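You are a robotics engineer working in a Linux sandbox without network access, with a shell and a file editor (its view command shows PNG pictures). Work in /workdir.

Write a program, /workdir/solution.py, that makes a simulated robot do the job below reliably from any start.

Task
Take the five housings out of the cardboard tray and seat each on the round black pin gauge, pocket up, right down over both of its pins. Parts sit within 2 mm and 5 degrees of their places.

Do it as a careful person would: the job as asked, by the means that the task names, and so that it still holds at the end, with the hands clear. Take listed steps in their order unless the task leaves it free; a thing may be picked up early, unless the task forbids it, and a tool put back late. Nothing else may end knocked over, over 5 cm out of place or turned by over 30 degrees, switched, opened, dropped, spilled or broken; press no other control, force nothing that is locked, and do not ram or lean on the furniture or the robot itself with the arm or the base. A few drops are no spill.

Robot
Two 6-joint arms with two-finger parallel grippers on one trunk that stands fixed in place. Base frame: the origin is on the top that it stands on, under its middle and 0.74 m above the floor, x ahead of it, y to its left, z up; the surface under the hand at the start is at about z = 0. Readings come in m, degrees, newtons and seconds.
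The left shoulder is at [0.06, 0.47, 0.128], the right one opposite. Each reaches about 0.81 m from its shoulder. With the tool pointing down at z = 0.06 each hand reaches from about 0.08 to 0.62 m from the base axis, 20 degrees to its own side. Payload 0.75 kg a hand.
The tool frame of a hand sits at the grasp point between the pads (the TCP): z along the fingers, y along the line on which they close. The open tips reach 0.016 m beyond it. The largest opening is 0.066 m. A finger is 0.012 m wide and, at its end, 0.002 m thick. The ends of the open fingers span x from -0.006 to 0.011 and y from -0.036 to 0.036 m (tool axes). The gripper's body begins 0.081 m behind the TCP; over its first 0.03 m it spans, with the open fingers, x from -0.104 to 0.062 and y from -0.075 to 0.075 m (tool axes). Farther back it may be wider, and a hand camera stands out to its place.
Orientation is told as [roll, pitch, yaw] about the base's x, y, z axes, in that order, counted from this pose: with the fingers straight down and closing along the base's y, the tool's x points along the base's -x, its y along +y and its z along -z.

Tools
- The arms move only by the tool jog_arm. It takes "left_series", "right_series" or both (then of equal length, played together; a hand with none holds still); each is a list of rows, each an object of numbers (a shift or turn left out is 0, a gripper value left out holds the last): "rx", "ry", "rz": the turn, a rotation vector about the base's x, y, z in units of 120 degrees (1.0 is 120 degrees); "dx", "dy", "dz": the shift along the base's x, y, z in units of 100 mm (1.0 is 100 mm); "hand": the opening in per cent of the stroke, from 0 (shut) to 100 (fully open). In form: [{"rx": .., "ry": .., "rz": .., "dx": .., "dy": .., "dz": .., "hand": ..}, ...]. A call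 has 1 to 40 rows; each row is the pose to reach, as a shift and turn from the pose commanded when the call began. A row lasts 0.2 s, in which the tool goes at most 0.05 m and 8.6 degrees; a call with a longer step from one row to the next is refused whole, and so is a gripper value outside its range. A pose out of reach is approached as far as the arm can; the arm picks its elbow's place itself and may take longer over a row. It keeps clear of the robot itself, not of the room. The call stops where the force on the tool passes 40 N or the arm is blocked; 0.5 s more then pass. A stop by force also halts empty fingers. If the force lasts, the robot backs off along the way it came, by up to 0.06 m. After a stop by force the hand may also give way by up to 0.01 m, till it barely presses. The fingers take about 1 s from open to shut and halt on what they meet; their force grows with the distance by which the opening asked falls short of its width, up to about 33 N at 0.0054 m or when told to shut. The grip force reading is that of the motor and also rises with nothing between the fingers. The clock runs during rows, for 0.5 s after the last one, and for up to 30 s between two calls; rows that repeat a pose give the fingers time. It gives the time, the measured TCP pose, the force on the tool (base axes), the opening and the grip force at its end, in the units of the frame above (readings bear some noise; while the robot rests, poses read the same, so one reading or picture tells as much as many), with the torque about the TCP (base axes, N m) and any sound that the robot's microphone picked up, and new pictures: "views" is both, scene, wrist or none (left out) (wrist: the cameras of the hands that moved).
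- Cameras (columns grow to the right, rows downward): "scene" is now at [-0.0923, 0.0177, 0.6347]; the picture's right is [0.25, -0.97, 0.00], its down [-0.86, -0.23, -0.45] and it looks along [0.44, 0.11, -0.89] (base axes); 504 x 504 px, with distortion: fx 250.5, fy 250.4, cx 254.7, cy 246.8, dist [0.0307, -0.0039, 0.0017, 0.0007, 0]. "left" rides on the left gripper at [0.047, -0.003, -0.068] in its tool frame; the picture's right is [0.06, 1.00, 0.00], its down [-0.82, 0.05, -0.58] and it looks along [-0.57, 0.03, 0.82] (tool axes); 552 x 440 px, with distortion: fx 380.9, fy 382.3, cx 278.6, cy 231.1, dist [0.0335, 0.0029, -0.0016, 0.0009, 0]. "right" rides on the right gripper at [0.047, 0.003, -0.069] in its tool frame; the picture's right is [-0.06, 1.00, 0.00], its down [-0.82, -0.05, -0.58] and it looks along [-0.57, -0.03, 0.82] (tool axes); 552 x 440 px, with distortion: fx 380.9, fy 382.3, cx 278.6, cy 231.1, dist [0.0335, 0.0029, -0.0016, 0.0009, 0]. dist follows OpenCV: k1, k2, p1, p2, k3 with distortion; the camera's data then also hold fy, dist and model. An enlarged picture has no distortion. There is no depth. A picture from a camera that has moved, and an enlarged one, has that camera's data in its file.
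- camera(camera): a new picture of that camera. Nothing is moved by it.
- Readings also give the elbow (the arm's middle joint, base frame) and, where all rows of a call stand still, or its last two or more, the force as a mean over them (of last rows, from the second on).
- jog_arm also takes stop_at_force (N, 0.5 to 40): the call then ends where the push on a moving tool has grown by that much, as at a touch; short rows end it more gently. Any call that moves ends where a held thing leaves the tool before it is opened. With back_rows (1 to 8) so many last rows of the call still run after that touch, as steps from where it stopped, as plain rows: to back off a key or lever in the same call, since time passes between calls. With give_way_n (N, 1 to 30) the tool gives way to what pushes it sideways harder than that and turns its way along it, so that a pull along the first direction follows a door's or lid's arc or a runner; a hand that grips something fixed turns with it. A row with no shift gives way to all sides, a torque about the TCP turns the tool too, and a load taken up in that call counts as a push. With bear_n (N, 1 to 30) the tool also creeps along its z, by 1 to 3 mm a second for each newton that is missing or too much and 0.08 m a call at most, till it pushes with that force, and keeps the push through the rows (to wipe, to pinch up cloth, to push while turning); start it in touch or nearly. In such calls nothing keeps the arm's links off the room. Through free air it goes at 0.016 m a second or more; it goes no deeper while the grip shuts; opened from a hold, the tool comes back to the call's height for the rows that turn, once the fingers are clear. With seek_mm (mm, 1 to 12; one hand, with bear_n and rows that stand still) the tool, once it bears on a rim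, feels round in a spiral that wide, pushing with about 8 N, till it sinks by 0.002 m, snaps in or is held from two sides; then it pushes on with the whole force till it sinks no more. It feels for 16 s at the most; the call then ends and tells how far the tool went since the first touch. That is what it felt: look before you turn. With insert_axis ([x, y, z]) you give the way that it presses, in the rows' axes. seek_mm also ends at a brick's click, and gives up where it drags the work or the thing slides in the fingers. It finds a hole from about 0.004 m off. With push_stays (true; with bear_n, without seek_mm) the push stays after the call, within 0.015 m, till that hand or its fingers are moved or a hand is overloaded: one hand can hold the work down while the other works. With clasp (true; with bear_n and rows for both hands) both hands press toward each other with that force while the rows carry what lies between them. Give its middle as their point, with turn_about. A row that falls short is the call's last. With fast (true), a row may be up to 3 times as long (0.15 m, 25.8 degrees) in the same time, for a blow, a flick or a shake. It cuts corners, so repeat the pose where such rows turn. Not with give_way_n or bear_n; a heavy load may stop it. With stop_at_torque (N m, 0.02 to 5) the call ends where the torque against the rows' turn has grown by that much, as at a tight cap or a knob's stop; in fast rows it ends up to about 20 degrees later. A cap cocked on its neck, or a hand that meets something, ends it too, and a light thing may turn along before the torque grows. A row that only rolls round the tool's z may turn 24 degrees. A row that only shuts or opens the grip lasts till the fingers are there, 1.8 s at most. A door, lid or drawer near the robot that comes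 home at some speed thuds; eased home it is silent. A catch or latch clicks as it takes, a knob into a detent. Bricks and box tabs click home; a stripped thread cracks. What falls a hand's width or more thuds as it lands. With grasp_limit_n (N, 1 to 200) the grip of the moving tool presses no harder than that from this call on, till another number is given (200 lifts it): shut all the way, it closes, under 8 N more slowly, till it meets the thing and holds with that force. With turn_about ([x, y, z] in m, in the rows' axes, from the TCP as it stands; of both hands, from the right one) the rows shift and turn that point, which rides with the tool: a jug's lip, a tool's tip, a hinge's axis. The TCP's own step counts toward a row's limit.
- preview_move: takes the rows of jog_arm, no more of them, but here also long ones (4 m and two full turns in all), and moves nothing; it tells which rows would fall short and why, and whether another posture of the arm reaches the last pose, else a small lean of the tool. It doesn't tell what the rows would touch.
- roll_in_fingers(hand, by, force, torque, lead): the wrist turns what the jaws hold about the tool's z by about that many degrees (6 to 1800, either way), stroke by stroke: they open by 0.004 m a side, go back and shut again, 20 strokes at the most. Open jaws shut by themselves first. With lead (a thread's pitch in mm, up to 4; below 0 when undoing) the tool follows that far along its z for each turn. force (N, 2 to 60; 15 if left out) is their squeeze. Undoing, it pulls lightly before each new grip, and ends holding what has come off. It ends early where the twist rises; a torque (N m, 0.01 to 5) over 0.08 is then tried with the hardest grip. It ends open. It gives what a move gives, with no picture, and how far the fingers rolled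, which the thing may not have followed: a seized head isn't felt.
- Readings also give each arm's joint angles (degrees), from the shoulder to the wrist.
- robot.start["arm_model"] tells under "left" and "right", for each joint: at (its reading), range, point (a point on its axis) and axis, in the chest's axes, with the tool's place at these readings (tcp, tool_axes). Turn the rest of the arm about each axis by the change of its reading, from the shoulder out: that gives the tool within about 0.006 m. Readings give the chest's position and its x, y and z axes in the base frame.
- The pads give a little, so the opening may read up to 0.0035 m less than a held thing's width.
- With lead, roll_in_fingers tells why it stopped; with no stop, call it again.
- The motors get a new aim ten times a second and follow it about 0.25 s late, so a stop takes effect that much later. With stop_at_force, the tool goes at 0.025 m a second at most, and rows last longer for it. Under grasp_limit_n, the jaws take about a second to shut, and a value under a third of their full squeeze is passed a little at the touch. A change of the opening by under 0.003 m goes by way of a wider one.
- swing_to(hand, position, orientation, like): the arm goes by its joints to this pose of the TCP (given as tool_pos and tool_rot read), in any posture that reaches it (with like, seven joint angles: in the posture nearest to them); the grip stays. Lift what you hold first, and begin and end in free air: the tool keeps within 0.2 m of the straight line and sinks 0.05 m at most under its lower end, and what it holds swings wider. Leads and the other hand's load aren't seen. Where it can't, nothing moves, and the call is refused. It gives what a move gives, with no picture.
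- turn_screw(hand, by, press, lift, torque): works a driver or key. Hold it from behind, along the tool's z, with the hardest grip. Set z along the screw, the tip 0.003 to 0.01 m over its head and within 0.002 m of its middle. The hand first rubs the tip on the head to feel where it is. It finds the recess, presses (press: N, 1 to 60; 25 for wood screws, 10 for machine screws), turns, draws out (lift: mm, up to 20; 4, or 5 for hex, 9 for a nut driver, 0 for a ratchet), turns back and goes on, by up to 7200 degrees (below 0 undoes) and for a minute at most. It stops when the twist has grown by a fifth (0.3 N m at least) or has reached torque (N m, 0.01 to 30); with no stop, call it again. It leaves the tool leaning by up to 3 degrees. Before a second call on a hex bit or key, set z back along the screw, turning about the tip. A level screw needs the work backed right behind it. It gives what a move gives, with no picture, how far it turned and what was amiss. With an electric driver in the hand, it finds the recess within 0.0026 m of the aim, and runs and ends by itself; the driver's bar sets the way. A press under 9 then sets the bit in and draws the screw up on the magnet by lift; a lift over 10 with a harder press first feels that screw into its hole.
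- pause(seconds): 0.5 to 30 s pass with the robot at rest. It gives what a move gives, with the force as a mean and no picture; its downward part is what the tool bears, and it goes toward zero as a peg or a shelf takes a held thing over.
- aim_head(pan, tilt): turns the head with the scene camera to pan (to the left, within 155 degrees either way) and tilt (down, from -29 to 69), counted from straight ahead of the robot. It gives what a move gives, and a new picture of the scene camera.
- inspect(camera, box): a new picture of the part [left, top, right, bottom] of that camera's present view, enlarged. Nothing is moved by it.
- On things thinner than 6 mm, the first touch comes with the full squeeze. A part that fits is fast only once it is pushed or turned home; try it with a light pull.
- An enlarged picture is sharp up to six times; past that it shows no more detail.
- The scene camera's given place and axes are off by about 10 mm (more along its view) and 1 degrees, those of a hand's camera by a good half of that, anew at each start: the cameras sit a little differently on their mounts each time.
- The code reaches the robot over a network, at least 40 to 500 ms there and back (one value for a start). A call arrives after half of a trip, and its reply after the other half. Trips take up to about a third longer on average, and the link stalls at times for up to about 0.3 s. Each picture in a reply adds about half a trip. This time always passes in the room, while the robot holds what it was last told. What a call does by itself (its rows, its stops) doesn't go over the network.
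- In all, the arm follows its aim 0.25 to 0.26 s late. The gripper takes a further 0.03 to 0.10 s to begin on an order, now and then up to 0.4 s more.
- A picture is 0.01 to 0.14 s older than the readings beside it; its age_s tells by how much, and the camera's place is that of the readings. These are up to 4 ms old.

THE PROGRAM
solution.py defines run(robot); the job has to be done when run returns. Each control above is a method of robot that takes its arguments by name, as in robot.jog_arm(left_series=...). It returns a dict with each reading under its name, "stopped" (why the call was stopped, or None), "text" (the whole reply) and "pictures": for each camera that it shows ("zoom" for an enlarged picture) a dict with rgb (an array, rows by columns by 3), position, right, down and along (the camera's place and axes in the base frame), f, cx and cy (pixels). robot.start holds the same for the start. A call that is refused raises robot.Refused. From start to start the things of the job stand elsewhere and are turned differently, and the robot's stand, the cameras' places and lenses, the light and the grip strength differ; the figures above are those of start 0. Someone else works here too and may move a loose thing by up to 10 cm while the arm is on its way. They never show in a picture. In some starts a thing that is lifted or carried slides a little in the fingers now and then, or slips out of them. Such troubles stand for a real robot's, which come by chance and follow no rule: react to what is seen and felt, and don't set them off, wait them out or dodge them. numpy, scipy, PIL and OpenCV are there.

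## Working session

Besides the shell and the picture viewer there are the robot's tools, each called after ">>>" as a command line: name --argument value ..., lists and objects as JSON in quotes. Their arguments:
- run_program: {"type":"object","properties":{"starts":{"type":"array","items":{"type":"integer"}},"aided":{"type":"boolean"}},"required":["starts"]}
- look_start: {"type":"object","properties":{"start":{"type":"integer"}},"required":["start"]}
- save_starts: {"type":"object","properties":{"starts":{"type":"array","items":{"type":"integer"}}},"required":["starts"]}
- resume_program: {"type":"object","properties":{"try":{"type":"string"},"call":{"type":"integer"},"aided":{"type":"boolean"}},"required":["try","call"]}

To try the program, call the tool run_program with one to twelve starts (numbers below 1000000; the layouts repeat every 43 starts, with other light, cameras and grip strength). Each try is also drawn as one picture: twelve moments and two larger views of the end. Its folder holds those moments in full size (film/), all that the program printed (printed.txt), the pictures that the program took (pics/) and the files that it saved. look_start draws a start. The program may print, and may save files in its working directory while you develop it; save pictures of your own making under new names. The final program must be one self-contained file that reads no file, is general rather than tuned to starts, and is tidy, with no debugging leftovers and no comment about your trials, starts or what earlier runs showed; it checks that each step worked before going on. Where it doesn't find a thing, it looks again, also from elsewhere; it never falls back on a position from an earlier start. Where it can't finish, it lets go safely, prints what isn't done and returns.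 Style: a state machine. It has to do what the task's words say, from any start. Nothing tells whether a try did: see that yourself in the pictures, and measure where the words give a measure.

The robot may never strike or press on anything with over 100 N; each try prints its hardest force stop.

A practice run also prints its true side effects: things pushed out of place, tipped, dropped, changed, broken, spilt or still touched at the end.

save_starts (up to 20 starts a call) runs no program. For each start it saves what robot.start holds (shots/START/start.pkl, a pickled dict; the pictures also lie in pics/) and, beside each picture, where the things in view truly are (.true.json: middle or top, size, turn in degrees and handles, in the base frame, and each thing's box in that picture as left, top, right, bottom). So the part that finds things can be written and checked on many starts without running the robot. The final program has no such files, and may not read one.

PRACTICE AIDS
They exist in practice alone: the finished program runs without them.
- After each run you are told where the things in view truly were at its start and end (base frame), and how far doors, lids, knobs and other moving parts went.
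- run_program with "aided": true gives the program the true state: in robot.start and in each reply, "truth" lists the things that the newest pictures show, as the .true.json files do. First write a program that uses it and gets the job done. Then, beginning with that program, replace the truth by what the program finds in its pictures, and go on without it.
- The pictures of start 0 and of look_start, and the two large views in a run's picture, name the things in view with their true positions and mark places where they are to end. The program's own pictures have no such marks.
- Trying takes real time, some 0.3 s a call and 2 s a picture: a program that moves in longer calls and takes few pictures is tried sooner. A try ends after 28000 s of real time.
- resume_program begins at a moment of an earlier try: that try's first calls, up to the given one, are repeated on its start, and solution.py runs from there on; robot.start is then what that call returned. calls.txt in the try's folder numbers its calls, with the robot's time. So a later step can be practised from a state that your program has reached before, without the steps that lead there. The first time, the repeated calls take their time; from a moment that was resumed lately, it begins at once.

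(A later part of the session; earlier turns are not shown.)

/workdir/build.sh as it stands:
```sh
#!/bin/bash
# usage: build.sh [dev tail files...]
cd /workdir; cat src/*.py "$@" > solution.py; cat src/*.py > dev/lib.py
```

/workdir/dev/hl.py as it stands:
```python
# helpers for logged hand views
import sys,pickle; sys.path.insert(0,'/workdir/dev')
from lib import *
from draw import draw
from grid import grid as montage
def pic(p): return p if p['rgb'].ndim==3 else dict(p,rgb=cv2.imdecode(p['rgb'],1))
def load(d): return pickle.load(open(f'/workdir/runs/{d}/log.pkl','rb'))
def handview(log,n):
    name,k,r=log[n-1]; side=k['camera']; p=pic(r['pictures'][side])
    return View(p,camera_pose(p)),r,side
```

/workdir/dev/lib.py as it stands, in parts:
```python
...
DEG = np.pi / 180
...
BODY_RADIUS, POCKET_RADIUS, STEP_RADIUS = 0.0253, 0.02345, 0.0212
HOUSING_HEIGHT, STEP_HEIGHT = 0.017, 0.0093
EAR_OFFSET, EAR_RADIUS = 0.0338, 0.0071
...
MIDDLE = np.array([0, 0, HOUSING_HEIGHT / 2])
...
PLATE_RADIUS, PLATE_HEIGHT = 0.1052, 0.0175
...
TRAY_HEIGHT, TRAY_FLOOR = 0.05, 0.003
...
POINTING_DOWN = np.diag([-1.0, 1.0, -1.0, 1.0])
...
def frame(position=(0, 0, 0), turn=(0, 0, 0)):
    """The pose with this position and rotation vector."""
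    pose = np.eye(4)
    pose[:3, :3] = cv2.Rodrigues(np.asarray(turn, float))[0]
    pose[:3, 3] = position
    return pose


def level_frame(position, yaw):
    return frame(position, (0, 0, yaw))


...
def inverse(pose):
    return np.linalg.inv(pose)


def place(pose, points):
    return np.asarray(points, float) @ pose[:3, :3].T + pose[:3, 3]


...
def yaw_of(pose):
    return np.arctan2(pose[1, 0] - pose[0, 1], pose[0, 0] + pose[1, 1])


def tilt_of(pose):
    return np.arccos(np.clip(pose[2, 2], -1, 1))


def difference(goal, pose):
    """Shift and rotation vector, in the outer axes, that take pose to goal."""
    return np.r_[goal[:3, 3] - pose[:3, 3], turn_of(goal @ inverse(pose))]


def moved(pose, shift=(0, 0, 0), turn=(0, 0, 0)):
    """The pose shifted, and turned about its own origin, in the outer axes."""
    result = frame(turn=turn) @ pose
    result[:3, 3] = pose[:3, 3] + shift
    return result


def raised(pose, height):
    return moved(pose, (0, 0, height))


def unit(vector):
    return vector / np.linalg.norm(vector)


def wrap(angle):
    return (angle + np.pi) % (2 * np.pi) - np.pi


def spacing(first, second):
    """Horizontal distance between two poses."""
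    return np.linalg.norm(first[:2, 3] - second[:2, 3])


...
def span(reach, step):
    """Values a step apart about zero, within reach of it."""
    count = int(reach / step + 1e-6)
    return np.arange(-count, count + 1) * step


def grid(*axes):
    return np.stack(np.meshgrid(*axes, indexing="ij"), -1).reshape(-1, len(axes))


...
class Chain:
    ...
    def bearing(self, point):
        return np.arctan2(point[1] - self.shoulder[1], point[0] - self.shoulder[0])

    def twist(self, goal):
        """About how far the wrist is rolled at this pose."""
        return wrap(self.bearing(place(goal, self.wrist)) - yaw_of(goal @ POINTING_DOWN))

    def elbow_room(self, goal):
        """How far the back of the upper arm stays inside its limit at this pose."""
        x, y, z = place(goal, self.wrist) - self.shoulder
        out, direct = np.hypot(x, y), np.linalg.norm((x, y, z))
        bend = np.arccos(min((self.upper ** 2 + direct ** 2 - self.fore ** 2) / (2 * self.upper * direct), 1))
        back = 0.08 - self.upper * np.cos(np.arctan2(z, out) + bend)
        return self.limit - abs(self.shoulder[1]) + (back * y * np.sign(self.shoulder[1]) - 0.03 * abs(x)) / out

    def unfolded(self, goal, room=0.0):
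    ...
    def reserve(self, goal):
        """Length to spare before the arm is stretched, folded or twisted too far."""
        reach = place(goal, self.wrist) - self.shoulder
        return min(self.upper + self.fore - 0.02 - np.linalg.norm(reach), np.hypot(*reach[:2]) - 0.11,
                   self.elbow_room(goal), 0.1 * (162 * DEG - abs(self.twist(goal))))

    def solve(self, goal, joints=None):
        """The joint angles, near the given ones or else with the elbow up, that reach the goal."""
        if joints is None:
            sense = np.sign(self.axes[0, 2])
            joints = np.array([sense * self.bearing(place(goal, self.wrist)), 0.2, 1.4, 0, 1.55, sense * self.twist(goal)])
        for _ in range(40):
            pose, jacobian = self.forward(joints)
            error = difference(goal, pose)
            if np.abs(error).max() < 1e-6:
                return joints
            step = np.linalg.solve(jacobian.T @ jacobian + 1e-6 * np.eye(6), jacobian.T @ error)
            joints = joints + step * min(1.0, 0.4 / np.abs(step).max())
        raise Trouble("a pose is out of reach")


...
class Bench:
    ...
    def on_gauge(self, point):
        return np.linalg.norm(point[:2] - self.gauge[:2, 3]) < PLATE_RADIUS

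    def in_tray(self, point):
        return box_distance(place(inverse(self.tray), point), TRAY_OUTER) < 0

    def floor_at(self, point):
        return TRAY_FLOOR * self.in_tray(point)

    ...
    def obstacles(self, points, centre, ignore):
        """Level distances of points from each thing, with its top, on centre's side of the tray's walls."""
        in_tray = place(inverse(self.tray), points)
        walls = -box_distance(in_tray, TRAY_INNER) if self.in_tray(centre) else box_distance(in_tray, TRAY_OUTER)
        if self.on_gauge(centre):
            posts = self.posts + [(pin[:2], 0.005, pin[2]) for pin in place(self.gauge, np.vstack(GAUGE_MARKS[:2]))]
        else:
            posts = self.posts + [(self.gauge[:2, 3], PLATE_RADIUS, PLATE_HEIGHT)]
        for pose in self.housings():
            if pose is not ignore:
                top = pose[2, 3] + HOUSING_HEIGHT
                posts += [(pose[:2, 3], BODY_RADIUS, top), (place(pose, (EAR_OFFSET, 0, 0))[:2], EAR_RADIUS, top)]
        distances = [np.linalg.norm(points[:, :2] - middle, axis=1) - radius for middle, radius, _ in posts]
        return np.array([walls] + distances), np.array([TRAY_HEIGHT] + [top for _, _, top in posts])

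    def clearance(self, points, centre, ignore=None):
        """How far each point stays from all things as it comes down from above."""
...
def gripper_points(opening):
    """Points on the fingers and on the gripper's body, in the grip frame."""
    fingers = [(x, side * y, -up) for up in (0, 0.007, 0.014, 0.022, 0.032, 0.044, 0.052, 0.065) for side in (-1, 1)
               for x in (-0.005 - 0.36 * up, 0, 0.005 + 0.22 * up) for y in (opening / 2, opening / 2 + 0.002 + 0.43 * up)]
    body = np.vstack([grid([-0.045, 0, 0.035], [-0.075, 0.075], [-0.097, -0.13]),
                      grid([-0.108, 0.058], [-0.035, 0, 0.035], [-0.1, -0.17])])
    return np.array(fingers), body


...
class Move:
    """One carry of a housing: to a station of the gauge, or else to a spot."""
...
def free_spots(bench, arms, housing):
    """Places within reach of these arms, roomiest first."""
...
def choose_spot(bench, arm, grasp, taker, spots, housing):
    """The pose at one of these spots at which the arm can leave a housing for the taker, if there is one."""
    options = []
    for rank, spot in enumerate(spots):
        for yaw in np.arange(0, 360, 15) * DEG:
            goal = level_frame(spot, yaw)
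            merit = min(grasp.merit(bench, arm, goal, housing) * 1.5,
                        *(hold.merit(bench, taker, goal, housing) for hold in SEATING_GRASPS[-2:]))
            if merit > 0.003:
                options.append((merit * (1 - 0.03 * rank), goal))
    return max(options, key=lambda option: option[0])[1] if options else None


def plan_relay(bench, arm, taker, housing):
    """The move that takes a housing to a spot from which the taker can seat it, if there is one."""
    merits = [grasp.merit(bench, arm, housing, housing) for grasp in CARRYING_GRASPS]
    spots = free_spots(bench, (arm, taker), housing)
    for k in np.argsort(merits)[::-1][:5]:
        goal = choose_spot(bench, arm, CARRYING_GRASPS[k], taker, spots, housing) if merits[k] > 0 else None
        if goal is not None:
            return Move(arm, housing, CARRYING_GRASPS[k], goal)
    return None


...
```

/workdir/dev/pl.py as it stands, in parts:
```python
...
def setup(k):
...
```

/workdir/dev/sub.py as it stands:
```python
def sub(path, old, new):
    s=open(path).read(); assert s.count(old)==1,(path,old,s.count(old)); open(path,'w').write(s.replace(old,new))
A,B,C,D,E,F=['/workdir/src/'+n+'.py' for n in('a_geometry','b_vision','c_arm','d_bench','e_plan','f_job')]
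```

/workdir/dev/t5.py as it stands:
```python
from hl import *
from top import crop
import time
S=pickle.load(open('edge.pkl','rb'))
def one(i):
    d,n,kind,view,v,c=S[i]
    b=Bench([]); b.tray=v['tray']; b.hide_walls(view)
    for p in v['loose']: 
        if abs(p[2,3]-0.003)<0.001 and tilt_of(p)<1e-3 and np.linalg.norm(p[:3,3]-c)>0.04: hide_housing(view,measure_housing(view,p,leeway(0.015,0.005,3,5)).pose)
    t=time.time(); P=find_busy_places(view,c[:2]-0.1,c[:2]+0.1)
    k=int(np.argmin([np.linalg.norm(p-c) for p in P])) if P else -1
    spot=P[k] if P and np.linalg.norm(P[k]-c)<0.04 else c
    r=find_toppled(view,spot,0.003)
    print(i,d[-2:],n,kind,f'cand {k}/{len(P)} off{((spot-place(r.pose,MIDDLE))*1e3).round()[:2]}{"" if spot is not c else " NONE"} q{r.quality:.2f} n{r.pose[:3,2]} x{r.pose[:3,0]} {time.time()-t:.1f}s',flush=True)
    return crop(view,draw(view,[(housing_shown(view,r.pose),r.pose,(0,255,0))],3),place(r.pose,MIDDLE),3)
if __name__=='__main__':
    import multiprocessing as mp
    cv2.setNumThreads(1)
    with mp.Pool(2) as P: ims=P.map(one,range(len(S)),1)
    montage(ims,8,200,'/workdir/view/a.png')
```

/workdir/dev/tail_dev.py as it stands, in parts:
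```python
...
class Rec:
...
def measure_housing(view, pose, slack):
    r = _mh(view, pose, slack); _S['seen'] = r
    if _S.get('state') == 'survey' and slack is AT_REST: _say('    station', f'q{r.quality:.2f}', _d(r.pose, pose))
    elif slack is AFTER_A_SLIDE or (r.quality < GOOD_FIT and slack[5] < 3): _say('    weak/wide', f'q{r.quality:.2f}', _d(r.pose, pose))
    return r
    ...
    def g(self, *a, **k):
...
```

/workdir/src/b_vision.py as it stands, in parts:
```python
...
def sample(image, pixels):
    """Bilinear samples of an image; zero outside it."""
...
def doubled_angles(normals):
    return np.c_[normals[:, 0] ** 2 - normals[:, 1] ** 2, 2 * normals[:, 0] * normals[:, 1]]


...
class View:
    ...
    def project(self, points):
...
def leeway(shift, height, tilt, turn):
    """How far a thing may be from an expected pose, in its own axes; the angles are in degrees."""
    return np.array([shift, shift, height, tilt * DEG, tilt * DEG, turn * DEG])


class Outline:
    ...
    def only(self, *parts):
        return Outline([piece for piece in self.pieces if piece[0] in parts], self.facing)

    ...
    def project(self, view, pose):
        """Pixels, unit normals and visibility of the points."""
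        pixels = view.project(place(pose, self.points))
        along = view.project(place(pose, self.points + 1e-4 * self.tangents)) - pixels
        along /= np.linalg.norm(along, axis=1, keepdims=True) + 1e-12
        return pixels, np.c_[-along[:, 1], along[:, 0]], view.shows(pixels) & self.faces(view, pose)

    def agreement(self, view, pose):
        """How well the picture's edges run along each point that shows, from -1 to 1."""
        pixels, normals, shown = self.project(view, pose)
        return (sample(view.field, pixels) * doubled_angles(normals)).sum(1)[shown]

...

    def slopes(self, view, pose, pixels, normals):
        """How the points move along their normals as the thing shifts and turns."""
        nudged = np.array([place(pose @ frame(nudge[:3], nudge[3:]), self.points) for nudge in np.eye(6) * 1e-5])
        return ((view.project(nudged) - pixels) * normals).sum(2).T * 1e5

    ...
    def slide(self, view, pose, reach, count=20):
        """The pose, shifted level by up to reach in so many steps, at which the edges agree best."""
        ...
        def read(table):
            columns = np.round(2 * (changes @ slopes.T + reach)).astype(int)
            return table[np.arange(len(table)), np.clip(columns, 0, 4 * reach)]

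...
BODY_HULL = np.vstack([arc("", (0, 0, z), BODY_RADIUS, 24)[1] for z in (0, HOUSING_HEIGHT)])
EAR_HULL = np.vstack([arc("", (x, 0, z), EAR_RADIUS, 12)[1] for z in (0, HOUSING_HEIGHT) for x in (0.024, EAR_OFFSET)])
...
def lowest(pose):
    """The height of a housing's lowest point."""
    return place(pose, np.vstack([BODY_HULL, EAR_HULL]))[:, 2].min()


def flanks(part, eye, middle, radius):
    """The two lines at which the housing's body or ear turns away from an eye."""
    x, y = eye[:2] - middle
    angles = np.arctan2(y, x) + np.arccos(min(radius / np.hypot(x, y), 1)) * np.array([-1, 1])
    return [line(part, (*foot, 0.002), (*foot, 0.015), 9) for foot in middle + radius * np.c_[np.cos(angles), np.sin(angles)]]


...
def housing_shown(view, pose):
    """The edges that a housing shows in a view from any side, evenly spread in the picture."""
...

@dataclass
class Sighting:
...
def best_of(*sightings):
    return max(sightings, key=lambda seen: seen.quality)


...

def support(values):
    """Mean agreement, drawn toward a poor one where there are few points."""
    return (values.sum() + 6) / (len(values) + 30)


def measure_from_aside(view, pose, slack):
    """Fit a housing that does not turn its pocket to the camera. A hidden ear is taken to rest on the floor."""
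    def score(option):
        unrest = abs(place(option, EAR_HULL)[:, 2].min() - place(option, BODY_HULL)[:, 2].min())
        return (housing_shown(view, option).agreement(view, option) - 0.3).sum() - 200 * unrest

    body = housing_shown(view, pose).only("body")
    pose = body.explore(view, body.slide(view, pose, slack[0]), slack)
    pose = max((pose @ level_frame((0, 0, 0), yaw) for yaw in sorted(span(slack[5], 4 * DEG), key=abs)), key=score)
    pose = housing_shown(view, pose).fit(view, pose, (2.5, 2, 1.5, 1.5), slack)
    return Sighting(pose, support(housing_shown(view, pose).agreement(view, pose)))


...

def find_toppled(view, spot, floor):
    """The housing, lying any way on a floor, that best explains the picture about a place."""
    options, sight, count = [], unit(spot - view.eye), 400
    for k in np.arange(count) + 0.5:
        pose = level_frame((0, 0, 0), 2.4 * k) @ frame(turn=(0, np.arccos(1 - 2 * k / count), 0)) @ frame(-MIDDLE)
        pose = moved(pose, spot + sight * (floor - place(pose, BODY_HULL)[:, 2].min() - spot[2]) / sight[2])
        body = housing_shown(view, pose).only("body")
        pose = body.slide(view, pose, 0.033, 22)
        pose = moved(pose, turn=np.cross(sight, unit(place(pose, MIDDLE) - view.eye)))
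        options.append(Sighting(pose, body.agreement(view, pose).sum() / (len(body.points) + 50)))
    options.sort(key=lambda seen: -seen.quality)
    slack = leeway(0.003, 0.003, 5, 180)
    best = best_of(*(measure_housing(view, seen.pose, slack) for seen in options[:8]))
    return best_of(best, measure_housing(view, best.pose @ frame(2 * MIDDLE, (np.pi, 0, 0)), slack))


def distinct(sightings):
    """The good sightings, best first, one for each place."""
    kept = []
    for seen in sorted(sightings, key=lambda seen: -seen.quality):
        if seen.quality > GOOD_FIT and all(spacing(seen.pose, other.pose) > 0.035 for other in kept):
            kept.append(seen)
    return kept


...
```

View /workdir/view/a.png

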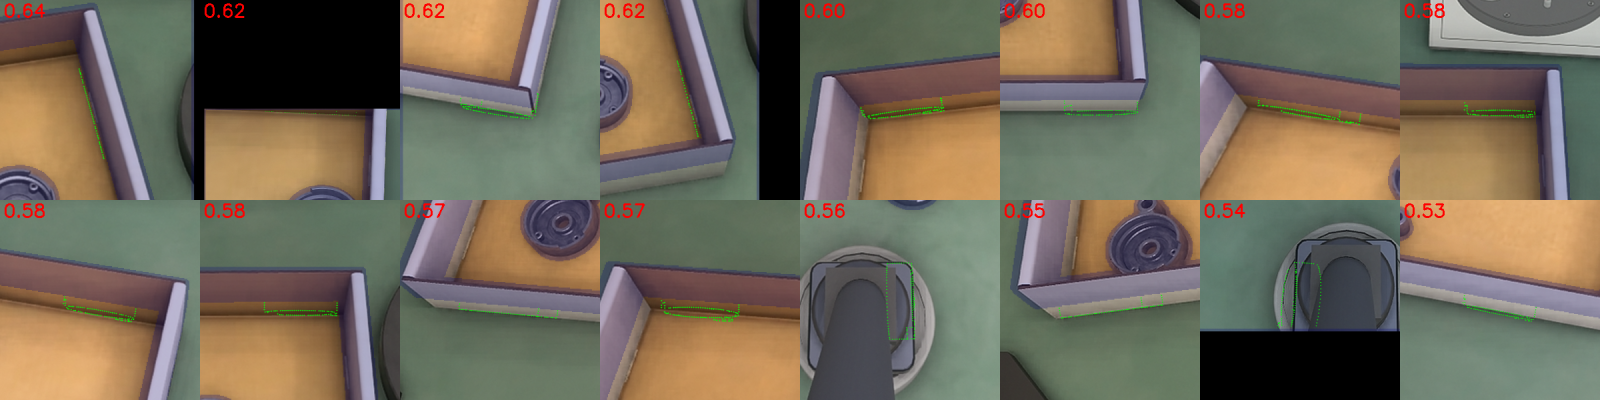

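```bash
cd /workdir/dev && python3 - <<'EOF'
from sub import *
sub(B,'''def support(values):
    """Mean agreement, drawn toward a poor one where there are few points."""
    return (values.sum() + 6) / (len(values) + 30)


''','')
sub(B,'''    def slopes(self, view, pose, pixels, normals):''','''    def support(self, view, pose):
        """Mean agreement, lessened where few points show or the edges all run one way, as on a wall."""
        pixels, normals, shown = self.project(view, pose)
        directions = doubled_angles(normals[shown])
        values = (sample(view.field, pixels)[shown] * directions).sum(1)
        weights = np.maximum(values, 0)
        straightness = np.linalg.norm(weights @ directions) / (weights.sum() + 1e-9)
        return (values.sum() * (1 - straightness ** 4) + 9) / (len(values) + 30)

    def slopes(self, view, pose, pixels, normals):''')
sub(B,'''support(housing_shown(view, pose).agreement(view, pose))''','''housing_shown(view, pose).support(view, pose)''')
sub(B,'''body.agreement(view, pose).sum() / (len(body.points) + 50)''','''body.support(view, pose)''')
EOF
cd .. && ./build.sh dev/tail_dev.py && cd dev && export OMP_NUM_THREADS=1 OPENBLAS_NUM_THREADS=1 && python3 t5.py | sort -n
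```

```text
0 53 238 hand cand 0/2 off[-0. 14.] q0.34 n[-0.991  0.116 -0.062] x[ 0.088  0.231 -0.969] 18.4s
1 53 242 hand cand 1/5 off[ 4. 18.] q0.63 n[ 0.953 -0.302  0.002] x[ 0.253  0.798 -0.548] 17.7s
2 53 245 hand cand 0/2 off[  7. -22.] q0.70 n[ 0.946 -0.324  0.015] x[ 0.316  0.91  -0.269] 15.1s
3 53 247 hand cand 0/2 off[ 4. 32.] q0.63 n[ 0.955 -0.298 -0.005] x[ 0.252  0.818 -0.516] 16.2s
4 53 250 hand cand 1/2 off[5. 5.] q0.67 n[-0.954  0.298 -0.011] x[-0.215 -0.66   0.72 ] 14.8s
5 53 475 hand cand 0/2 off[1. 2.] q0.61 n[ 0.949 -0.316  0.015] x[-0.224 -0.638  0.737] 14.9s
6 53 709 hand cand 0/1 off[ 3. 27.] q0.64 n[ 0.963 -0.269  0.037] x[ 0.255  0.853 -0.455] 16.1s
7 53 218 head cand 0/1 off[8. 8.] q0.71 n[ 0.957 -0.289  0.016] x[ 0.251  0.802 -0.542] 15.6s
8 53 522 head cand 0/2 off[9. 9.] q0.71 n[ 0.954 -0.299  0.007] x[ 0.256  0.804 -0.537] 16.0s
9 65 308 hand cand 0/4 off[ 5. 13.] q0.66 n[-0.305  0.952  0.008] x[ 0.8    0.261 -0.54 ] 15.7s
10 65 310 hand cand 0/3 off[13. 24.] q0.64 n[-0.333  0.943 -0.007] x[ 0.793  0.276 -0.544] 15.5s
11 65 314 hand cand 0/4 off[18.  2.] q0.67 n[-0.317  0.948  0.003] x[ 0.798  0.268 -0.54 ] 15.2s
12 65 341 hand cand 0/1 off[  9. -13.] NONE q0.61 n[-0.321  0.947 -0.006] x[ 0.87   0.293 -0.397] 17.7s
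13 65 372 hand cand 0/6 off[9. 7.] q0.82 n[-0.202  0.881  0.428] x[ 0.785  0.407 -0.467] 14.4s
14 65 375 hand cand 0/3 off[21.  5.] q0.69 n[-0.195  0.875  0.444] x[ 0.722  0.434 -0.538] 15.1s
15 65 401 hand cand 0/6 off[21.  9.] q0.76 n[-0.205  0.883  0.422] x[ 0.789  0.404 -0.462] 15.1s
16 65 427 hand cand 0/5 off[19.  9.] q0.64 n[-0.231  0.879  0.418] x[ 0.792  0.419 -0.445] 15.4s
17 65 453 hand cand 0/4 off[17. 14.] q0.49 n[ 0.014 -0.801 -0.598] x[ 0.814 -0.338  0.472] 15.8s
18 65 479 hand cand 0/3 off[23.  9.] q0.70 n[-0.201  0.881  0.429] x[ 0.734  0.425 -0.53 ] 16.0s
19 65 505 hand cand 0/4 off[20. 11.] q0.75 n[-0.198  0.888  0.415] x[ 0.793  0.394 -0.465] 15.0s
20 65 531 hand cand 0/5 off[24.  7.] q0.72 n[-0.204  0.88   0.43 ] x[ 0.794  0.405 -0.453] 16.2s
21 65 609 hand cand 0/3 off[19.  8.] q0.71 n[-0.202  0.882  0.427] x[ 0.79   0.404 -0.462] 15.7s
22 65 687 hand cand 0/4 off[21.  7.] q0.75 n[-0.2    0.885  0.42 ] x[ 0.791  0.399 -0.464] 15.3s
23 65 713 hand cand 0/3 off[20.  9.] q0.72 n[-0.208  0.877  0.433] x[ 0.796  0.409 -0.446] 15.6s
24 65 739 hand cand 0/4 off[13.  8.] q0.67 n[-0.227  0.879  0.42 ] x[ 0.79   0.418 -0.449] 15.6s
25 65 791 hand cand 0/5 off[20.  9.] q0.72 n[-0.203  0.882  0.426] x[ 0.76   0.416 -0.499] 14.7s
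26 65 843 hand cand 0/5 off[10.  8.] q0.63 n[-0.219  0.879  0.423] x[ 0.787  0.416 -0.456] 15.7s
27 65 895 hand cand 0/3 off[15.  8.] q0.68 n[-0.21   0.881  0.423] x[ 0.791  0.408 -0.456] 15.4s
28 65 288 head cand 0/3 off[-18.  -4.] q0.62 n[-0.312  0.95  -0.013] x[ 0.796  0.254 -0.549] 14.8s
```

```bash
cd /workdir/dev && export OMP_NUM_THREADS=1 OPENBLAS_NUM_THREADS=1 && python3 t6.py | sort -t q -k2 -r | head -12
```

```text
016_start45 217 [0.134 0.043 0.025] q0.56 tilt94 trayFalse gaugeFalse
016_start45 15 [0.386 0.427 0.025] q0.49 tilt155 trayTrue gaugeFalse
017_start58 50 [0.357 0.4   0.025] q0.48 tilt47 trayTrue gaugeFalse
017_start67 100 [ 0.182 -0.078  0.025] q0.46 tilt135 trayTrue gaugeFalse
016_start84 50 [0.335 0.31  0.025] q0.45 tilt146 trayTrue gaugeFalse
016_start84 50 [0.175 0.326 0.025] q0.42 tilt67 trayTrue gaugeFalse
017_start58 402 [ 0.246 -0.234  0.025] q0.41 tilt121 trayFalse gaugeTrue
016_start84 51 [ 0.293 -0.083  0.025] q0.40 tilt75 trayTrue gaugeFalse
016_start49 56 [0.032 0.027 0.025] q0.40 tilt133 trayFalse gaugeFalse
016_start45 217 [0.022 0.004 0.025] q0.39 tilt94 trayFalse gaugeFalse
016_start55 282 [ 0.034 -0.016  0.025] q0.39 tilt129 trayFalse gaugeFalse
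017_start56 128 [ 0.374 -0.043  0.025] q0.38 tilt30 trayTrue gaugeFalse
```

```bash
cd /workdir/dev && python3 - <<'EOF'
from sub import *
# vision
s=open(B).read(); a=s.index('def find_toppled'); b=s.index('def distinct(sightings)')
s=s[:a]+'''def find_toppled(view, spot, floor):
    """The housing, lying any way on a floor, that best explains the picture about a place."""
    def slid(pose, reach):
        body = housing_shown(view, pose).only("body")
        shifted = body.slide(view, pose, reach, 22)
        shifted = moved(shifted, turn=np.cross(unit(pose[:3, 3] - view.eye), unit(shifted[:3, 3] - view.eye)))
        return Sighting(shifted, body.support(view, shifted))

    poses, sight = [], spot - view.eye
    for k in np.arange(0.5, 400):
        pose = level_frame((0, 0, 0), 2.4 * k) @ frame(turn=(0, np.arccos(1 - k / 200), 0)) @ frame(-MIDDLE)
        poses.append(moved(pose, spot + sight * (floor - place(pose, BODY_HULL)[:, 2].min() - spot[2]) / sight[2]))
    for reach, count in ((0.033, 80), (0.008, 8)):
        poses = [seen.pose for seen in sorted((slid(pose, reach) for pose in poses), key=lambda seen: -seen.quality)[:count]]
    slack = leeway(0.003, 0.003, 5, 180)
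    best = best_of(*(measure_housing(view, pose, slack) for pose in poses))
    return best_of(best, measure_housing(view, best.pose @ frame(2 * MIDDLE, (np.pi, 0, 0)), slack))


'''+s[b:]
open(B,'w').write(s)
sub(B,'''def flanks(part''','''def unrest(pose):
    """How far a housing's body and ear are from both touching a level floor."""
    return abs(place(pose, EAR_HULL)[:, 2].min() - place(pose, BODY_HULL)[:, 2].min())


def flanks(part''')
sub(B,'''        unrest = abs(place(option, EAR_HULL)[:, 2].min() - place(option, BODY_HULL)[:, 2].min())
        return (housing_shown(view, option).agreement(view, option) - 0.3).sum() - 200 * unrest
''','''        return (housing_shown(view, option).agreement(view, option) - 0.3).sum() - 200 * unrest(option)
''')
sub(A,'''def difference(goal, pose):''','''def toppled(pose):
    return tilt_of(pose) > 20 * DEG


def difference(goal, pose):''')
# arm
sub(C,'''    def twist(self, goal):
        """About how far the wrist is rolled at this pose."""
        return wrap(self.bearing(place(goal, self.wrist)) - yaw_of(goal @ POINTING_DOWN))

    def elbow_room(self, goal):
        """How far the back of the upper arm stays inside its limit at this pose."""
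        x, y, z = place(goal, self.wrist) - self.shoulder
        out, direct = np.hypot(x, y), np.linalg.norm((x, y, z))
        bend = np.arccos(min((self.upper ** 2 + direct ** 2 - self.fore ** 2) / (2 * self.upper * direct), 1))
        back = 0.08 - self.upper * np.cos(np.arctan2(z, out) + bend)
        return self.limit - abs(self.shoulder[1]) + (back * y * np.sign(self.shoulder[1]) - 0.03 * abs(x)) / out
''','''    def reach(self, goal):
        """The way from the shoulder to the wrist, and the upper arm's slope, at this pose."""
        way = place(goal, self.wrist) - self.shoulder
        direct = np.linalg.norm(way)
        bend = np.arccos(min((self.upper ** 2 + direct ** 2 - self.fore ** 2) / (2 * self.upper * direct), 1))
        return way, np.arcsin(way[2] / direct) + bend

    def wrist_angles(self, goal):
        """How far the wrist is bent, and how far it is rolled, at this pose."""
        way, slope = self.reach(goal)
        x, y, z = (way - self.upper * np.r_[np.cos(slope) * unit(way[:2]), np.sin(slope)]) @ goal[:3, :3]
        return np.arctan2(np.hypot(x, y), z), np.arctan2(y, -x)

    def elbow_room(self, goal):
        """How far the back of the upper arm stays inside its limit at this pose."""
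        way, slope = self.reach(goal)
        x, y = unit(way[:2])
        back = 0.08 - self.upper * np.cos(slope)
        return self.limit - abs(self.shoulder[1]) + back * y * np.sign(self.shoulder[1]) - 0.03 * abs(x)
''')
sub(C,'''        """Length to spare before the arm is stretched, folded or twisted too far."""
        reach = place(goal, self.wrist) - self.shoulder
        return min(self.upper + self.fore - 0.02 - np.linalg.norm(reach), np.hypot(*reach[:2]) - 0.11,
                   self.elbow_room(goal), 0.1 * (162 * DEG - abs(self.twist(goal))))
''','''        """Length to spare before the arm is stretched or folded, or the wrist bent or rolled, too far."""
        way, (bend, roll) = self.reach(goal)[0], self.wrist_angles(goal)
        return min(self.upper + self.fore - 0.02 - np.linalg.norm(way), np.hypot(*way[:2]) - 0.11, self.elbow_room(goal),
                   0.1 * (162 * DEG - abs(roll)), 0.2 * (bend - 25 * DEG), 0.2 * (122 * DEG - bend))
''')
sub(C,'''            sense = np.sign(self.axes[0, 2])
            joints = np.array([sense * self.bearing(place(goal, self.wrist)), 0.2, 1.4, 0, 1.55, sense * self.twist(goal)])
''','''            sense, (bend, roll) = np.sign(self.axes[0, 2]), self.wrist_angles(goal)
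            joints = np.array([sense * self.bearing(place(goal, self.wrist)), 0.2, 1.4, 0, bend, sense * roll])
''')
sub(A,'''def wrap(angle):
    return (angle + np.pi) % (2 * np.pi) - np.pi


''','')
# bench
sub(D,'''        return TRAY_FLOOR * self.in_tray(point)''','''        return TRAY_FLOOR * self.in_tray(point) + PLATE_HEIGHT * self.on_gauge(point)''')
sub(D,'''                top = pose[2, 3] + HOUSING_HEIGHT
                posts += [(pose[:2, 3], BODY_RADIUS, top), (place(pose, (EAR_OFFSET, 0, 0))[:2], EAR_RADIUS, top)]
''','''                posts += [(place(pose, MIDDLE + (offset, 0, 0))[:2], radius, place(pose, hull)[:, 2].max())
                          for offset, radius, hull in ((0, BODY_RADIUS, BODY_HULL), (EAR_OFFSET, EAR_RADIUS, EAR_HULL))]
''')
# plan
s=open(E).read(); a=s.index('    body = np.vstack([grid([-0.045'); b=s.index('@dataclass')
s=s[:a]+'''    body = np.vstack([grid([-0.045, 0, 0.035], [-0.075, 0.075], [-0.097, -0.112, -0.13]),
                      grid([-0.108, 0.058], [-0.035, 0, 0.035], [-0.1, -0.112, -0.125, -0.14, -0.17]),
                      grid([0.052], [-0.02, 0.02], [-0.084]), grid([-0.045, 0.045], [-0.045, 0.045], [-0.25])])
    return np.array(fingers), body


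class Grasp:
    """A way to hold a housing: across its diameter, or pinched by its rim.

    The hand leans about the line on which it closes. It lays a housing down leaning by 45 degrees
    at most; what the hold's lean has beyond that is left as the housing's tilt.
    """

    def __init__(self, angle, lean, pinch_side=0):
        self.angle, self.lean, self.pinch = angle, lean, bool(pinch_side)
        self.opening = 0.014 if pinch_side else 0.061
        leaning = POINTING_DOWN @ frame(turn=(0, lean, 0))
        if pinch_side:
            rim = level_frame((0.0235, 0, 0.006 + 0.005 * abs(np.sin(lean))), pinch_side * np.pi / 2)
            self.grip = level_frame((0, 0, 0), angle) @ rim @ leaning
        else:
            self.grip = level_frame(MIDDLE, angle) @ leaning @ frame((0, 0, 0.004))
        self.fingers, self.body = gripper_points(self.opening)
        laid = frame(MIDDLE, (np.clip(lean, -45 * DEG, 45 * DEG) - lean) * self.grip[:3, 1]) @ frame(-MIDDLE)
        self.laid = raised(laid, -lowest(laid))
        self.gentleness = (1 - tilt_of(laid) / (92 * DEG)) / (1 + unrest(laid) / 0.02)

    def spares_ear(self):
        """Whether the fingers stay clear of the housing's own ear."""
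        x, y, z = place(inverse(self.grip), np.linspace(EAR_HULL, EAR_HULL * (1, 1, 0), 6)).T
        return np.max([z, x - 0.005 + 0.22 * z, 0.36 * z - 0.005 - x, BODY_RADIUS - np.abs(y)], 0).min() > 0.004

    def holds_at(self, opening):
        """Whether the fingers' opening fits this hold."""
        return 0.0002 < opening < 0.008 if self.pinch else 0.044 < opening < 0.054

    def merit(self, bench, arm, housing, ignore):
        """How much room this hold leaves around a housing at this pose; below zero it is unfit."""
        grip, floor = housing @ self.grip, lowest(housing)
        slant, fingers, body = tilt_of(grip @ POINTING_DOWN), place(grip, self.fingers), place(grip, self.body)
        failed = any(grasp is self and spacing(pose, housing) < 0.01 for grasp, pose in bench.failed_grasps)
        if failed or slant > 52 * DEG or fingers[:, 2].min() < floor + 0.001 or body[:, 2].min() < floor + 0.025:
            return -1.0
        reserve = min(map(arm.chain.reserve, (grip, raised(grip, 0.085), grip @ frame((0, 0, -0.085)))))
        if reserve < 0:
            return -1.0
        gaps = bench.clearance(np.vstack([fingers, body]), place(housing, MIDDLE), ignore)
        room = min(gaps[:len(fingers)].min() - 0.003, 0.4 * (gaps[len(fingers):].min() - 0.005))
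        if room < 0:
            return room
        ease = (1 - 0.3 * self.pinch - 0.05 * abs(arm.chain.wrist_angles(grip)[1])) * (1 - slant / (70 * DEG))
        return min(room, 0.012) * ease * (0.7 + 10 * min(reserve, 0.03))


LEANS = np.radians([0, -15, 15])
SEATING_GRASPS = [Grasp(angle * DEG, 0) for angle in (0, -10, 10, -20, 20)]
CARRYING_GRASPS = ([Grasp((angle + half) * DEG, lean) for angle in range(-45, 46, 15) for half in (0, 180) for lean in LEANS]
                   + [Grasp(angle * DEG, lean, side) for angle in (45, 60, 75, 90, 102, 113, 187, 194, 288, 300, 313)
                      for side in (-1, 1) for lean in LEANS])
TURNING_GRASPS = list(filter(Grasp.spares_ear, itertools.starmap(Grasp, grid(range(0, 360, 10), span(135, 15)) * DEG)))


'''+s[b:]
open(E,'w').write(s)
sub(E,'''            goal = level_frame(spot, yaw)
            merit = min(grasp.merit(bench, arm, goal, housing) * 1.5,
                        *(hold.merit(bench, taker, goal, housing) for hold in SEATING_GRASPS[-2:]))
            if merit > 0.003:
                options.append((merit * (1 - 0.03 * rank), goal))
''','''            flat = level_frame(spot, yaw)
            giving = 1.5 * grasp.merit(bench, arm, flat @ grasp.laid, housing)
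            taking = min(hold.merit(bench, taker, flat, housing) for hold in SEATING_GRASPS[-2:])
            merit = giving + 0.1 * max(taking, 0) if abs(grasp.lean) > 20 * DEG else min(giving, taking)
            if giving > 0.003 and merit > 0.003:
                options.append((merit * (1 - 0.03 * rank), flat @ grasp.laid))
''')
sub(E,'''    """The move that takes a housing to a spot from which the taker can seat it, if there is one."""
    merits = [grasp.merit(bench, arm, housing, housing) for grasp in CARRYING_GRASPS]
    spots = free_spots(bench, (arm, taker), housing)
    for k in np.argsort(merits)[::-1][:5]:
        goal = choose_spot(bench, arm, CARRYING_GRASPS[k], taker, spots, housing) if merits[k] > 0 else None
        if goal is not None:
            return Move(arm, housing, CARRYING_GRASPS[k], goal)
''','''    """The move, if there is one, that lays a housing down for the taker, or turns it toward pocket up."""
    grasps = TURNING_GRASPS if toppled(housing) else CARRYING_GRASPS
    merits = [grasp.merit(bench, arm, housing, housing) * grasp.gentleness for grasp in grasps]
    spots = free_spots(bench, (arm, taker), housing)
    for k in np.argsort(merits)[::-1][:20 if toppled(housing) else 5]:
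        goal = choose_spot(bench, arm, grasps[k], taker, spots, housing) if merits[k] > 0 else None
        if goal is not None:
            return Move(arm, housing, grasps[k], goal)
''')
EOF
grep -n "wrap(\|twist" ../src/*.py; cd .. && ./build.sh dev/tail_dev.py && cd dev && cat > t7.py <<'EOF'
from pl import *
print(len(TURNING_GRASPS))
for lean in span(135,15): print(lean,[round(g.angle/DEG) for g in TURNING_GRASPS if abs(g.lean/DEG-lean)<1])
b,arms,seater,leaf=setup(10)
rng=np.random.default_rng(0); worst=0
for a in arms:
    for i in range(300):
        goal=level_frame(a.chain.shoulder*(1,1,0)+(rng.uniform(0.1,0.4),rng.uniform(-0.4,0.4),rng.uniform(0,0.1)),rng.uniform(0,7))@frame(turn=(rng.uniform(-.4,.4),rng.uniform(-.85,.85),0))@POINTING_DOWN
        if a.chain.reserve(goal)>0:
            q=a.chain.solve(goal); bend,roll=a.chain.wrist_angles(goal); e=max(abs(q[4]-bend),abs(abs(q[5])-abs(roll)))/DEG
            if e>worst or abs(q[3])>1.6: worst=max(e,worst); print(a.side,np.degrees(q),bend/DEG,roll/DEG)
EOF
python3 t7.py
```

```text
282
-135 [0, 10, 20, 30, 40, 160, 170, 180, 190, 200, 320, 330, 340, 350]
-120 [0, 10, 20, 30, 40, 160, 170, 180, 190, 200, 320, 330, 340, 350]
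-105 [0, 10, 20, 30, 40, 160, 170, 180, 190, 200, 320, 330, 340, 350]
-90 [0, 10, 20, 30, 40, 50, 160, 170, 180, 190, 200, 310, 320, 330, 340, 350]
-75 [0, 10, 20, 30, 40, 160, 170, 180, 190, 200, 320, 330, 340, 350]
-60 [0, 10, 20, 30, 40, 160, 170, 180, 190, 200, 320, 330, 340, 350]
-45 [0, 10, 20, 30, 40, 160, 170, 180, 190, 200, 320, 330, 340, 350]
-30 [0, 10, 20, 30, 40, 150, 160, 170, 180, 190, 200, 210, 320, 330, 340, 350]
-15 [0, 10, 20, 30, 40, 140, 150, 160, 170, 180, 190, 200, 210, 220, 320, 330, 340, 350]
0 [0, 10, 20, 30, 40, 140, 150, 160, 170, 180, 190, 200, 210, 220, 320, 330, 340, 350]
15 [0, 10, 20, 30, 140, 150, 160, 170, 180, 190, 200, 210, 220, 330, 340, 350]
30 [0, 10, 20, 140, 150, 160, 170, 180, 190, 200, 210, 220, 340, 350]
45 [0, 10, 20, 140, 150, 160, 170, 180, 190, 200, 210, 220, 340, 350]
60 [0, 10, 20, 140, 150, 160, 170, 180, 190, 200, 210, 220, 340, 350]
75 [0, 10, 20, 140, 150, 160, 170, 180, 190, 200, 210, 220, 340, 350]
90 [0, 10, 20, 130, 140, 150, 160, 170, 180, 190, 200, 210, 220, 230, 340, 350]
105 [0, 10, 20, 140, 150, 160, 170, 180, 190, 200, 210, 220, 340, 350]
120 [0, 10, 20, 140, 150, 160, 170, 180, 190, 200, 210, 220, 340, 350]
135 [0, 10, 20, 140, 150, 160, 170, 180, 190, 200, 210, 220, 340, 350]
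left [26.378 39.046 83.881  9.147 98.902 30.928] 98.87218056182273 -30.976125901446856
left [  8.479  -2.11  139.536   9.588  57.237  52.055] 57.218161694479484 -52.12228046056531
left [-79.705  24.673 103.541  52.845  69.44   63.08 ] 69.4265872277112 -63.149544608442916
left [-105.149  -27.108  162.68    62.103   56.524 -135.954] 56.56068614455773 135.8532833996397
left [ 29.467   7.975 139.242 -99.368  31.013 111.187] 31.0120612558954 -111.26665037052527
left [-60.271   8.385 125.167  38.074  37.917 101.53 ] 37.92962855403644 -101.63545522714472
left [-27.842 -11.032 161.308 110.028  34.33   12.33 ] 34.28964152303303 -12.42317649924041
left [  47.589    3.896  157.594 -103.425   42.413  -36.362] 42.371461406788924 36.3293556417331
right [ 64.1     9.585 125.735  34.928  25.901  95.901] 25.895411905977213 96.00947672630593
right [  4.23    2.822 153.315 -22.747 -26.872 215.434] 26.85966374072797 35.5381539162658
```

```bash
cd /workdir/dev && python3 - <<'EOF'
from sub import *
sub(C,'''        """How far the wrist is bent, and how far it is rolled, at this pose."""
        way, slope = self.reach(goal)
        x, y, z = (way - self.upper * np.r_[np.cos(slope) * unit(way[:2]), np.sin(slope)]) @ goal[:3, :3]
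        return np.arctan2(np.hypot(x, y), z), np.arctan2(y, -x)
''','''        """The forearm's twist, the wrist's bend and the hand's roll at this pose."""
        way, slope = self.reach(goal)
        x, y = unit(way[:2])
        along, side = unit(way - self.upper * np.array([x * np.cos(slope), y * np.cos(slope), np.sin(slope)])), (-y, x, 0)
        twist, bend, roll = Rotation.from_matrix(np.array([np.cross(side, along), side, along]) @ goal[:3, :3]).as_euler("ZYZ")
        return twist, bend, roll
''')
sub(C,'''way, (bend, roll) = self.reach(goal)[0], self.wrist_angles(goal)''','''way, (twist, bend, roll) = self.reach(goal)[0], self.wrist_angles(goal)''')
sub(C,'''                   0.1 * (162 * DEG - abs(roll)), 0.2 * (bend - 25 * DEG), 0.2 * (122 * DEG - bend))''','''                   0.2 * min(60 * DEG - abs(twist), bend - 30 * DEG, 122 * DEG - bend), 0.1 * (162 * DEG - abs(roll)))''')
sub(C,'''            sense, (bend, roll) = np.sign(self.axes[0, 2]), self.wrist_angles(goal)
            joints = np.array([sense * self.bearing(place(goal, self.wrist)), 0.2, 1.4, 0, bend, sense * roll])
''','''            sense, (twist, bend, roll) = np.sign(self.axes[0, 2]), self.wrist_angles(goal)
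            joints = np.array([sense * self.bearing(place(goal, self.wrist)), 0.2, 1.4, sense * twist, bend, sense * roll])
''')
sub(E,"wrist_angles(grip)[1]","wrist_angles(grip)[2]")
sub(E,"0).min() > 0.004","0).min() > 0.0025")
EOF
cd .. && ./build.sh dev/tail_dev.py && cd dev && cat > t7.py <<'EOF'
from pl import *
print(len(TURNING_GRASPS))
for lean in span(135,15)[:10]: print(lean,[round(g.angle/DEG) for g in TURNING_GRASPS if abs(g.lean/DEG-lean)<1])
b,arms,seater,leaf=setup(10)
rng=np.random.default_rng(0)
for a in arms:
    worst=0;n=0
    for i in range(500):
        goal=level_frame(a.chain.shoulder*(1,1,0)+(rng.uniform(0.1,0.4),rng.uniform(-0.4,0.4),rng.uniform(0,0.1)),rng.uniform(0,7))@frame(turn=(rng.uniform(-.4,.4),rng.uniform(-.85,.85),0))@POINTING_DOWN
        if a.chain.reserve(goal)>0:
            n+=1;q=a.chain.solve(goal); w=np.array(a.chain.wrist_angles(goal)); s=np.sign(a.chain.axes[0,2]); e=np.abs(q[3:]-w*(s,1,s)).max()/DEG
            if e>worst: worst=e; last=(a.side,np.degrees(q),w/DEG)
    print(n,worst,last)
EOF
python3 t7.py
```

```text
326
-135 [0, 10, 20, 30, 40, 50, 160, 170, 180, 190, 200, 310, 320, 330, 340, 350]
-120 [0, 10, 20, 30, 40, 50, 160, 170, 180, 190, 200, 310, 320, 330, 340, 350]
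-105 [0, 10, 20, 30, 40, 50, 160, 170, 180, 190, 200, 310, 320, 330, 340, 350]
-90 [0, 10, 20, 30, 40, 50, 60, 160, 170, 180, 190, 200, 300, 310, 320, 330, 340, 350]
-75 [0, 10, 20, 30, 40, 50, 160, 170, 180, 190, 200, 310, 320, 330, 340, 350]
-60 [0, 10, 20, 30, 40, 50, 160, 170, 180, 190, 200, 310, 320, 330, 340, 350]
-45 [0, 10, 20, 30, 40, 50, 160, 170, 180, 190, 200, 310, 320, 330, 340, 350]
-30 [0, 10, 20, 30, 40, 50, 140, 150, 160, 170, 180, 190, 200, 210, 220, 310, 320, 330, 340, 350]
-15 [0, 10, 20, 30, 40, 50, 140, 150, 160, 170, 180, 190, 200, 210, 220, 310, 320, 330, 340, 350]
0 [0, 10, 20, 30, 40, 130, 140, 150, 160, 170, 180, 190, 200, 210, 220, 230, 320, 330, 340, 350]
346 0.10522622556703369 ('left', array([-60.271,   8.385, 125.167,  38.074,  37.917, 101.53 ]), array([ -38.002,   37.93 , -101.635]))
394 0.12129727222724396 ('right', array([ 25.635, -32.472, 157.43 ,  -6.958,  32.442,  61.62 ]), array([-7.042, 32.413, 61.741]))
```

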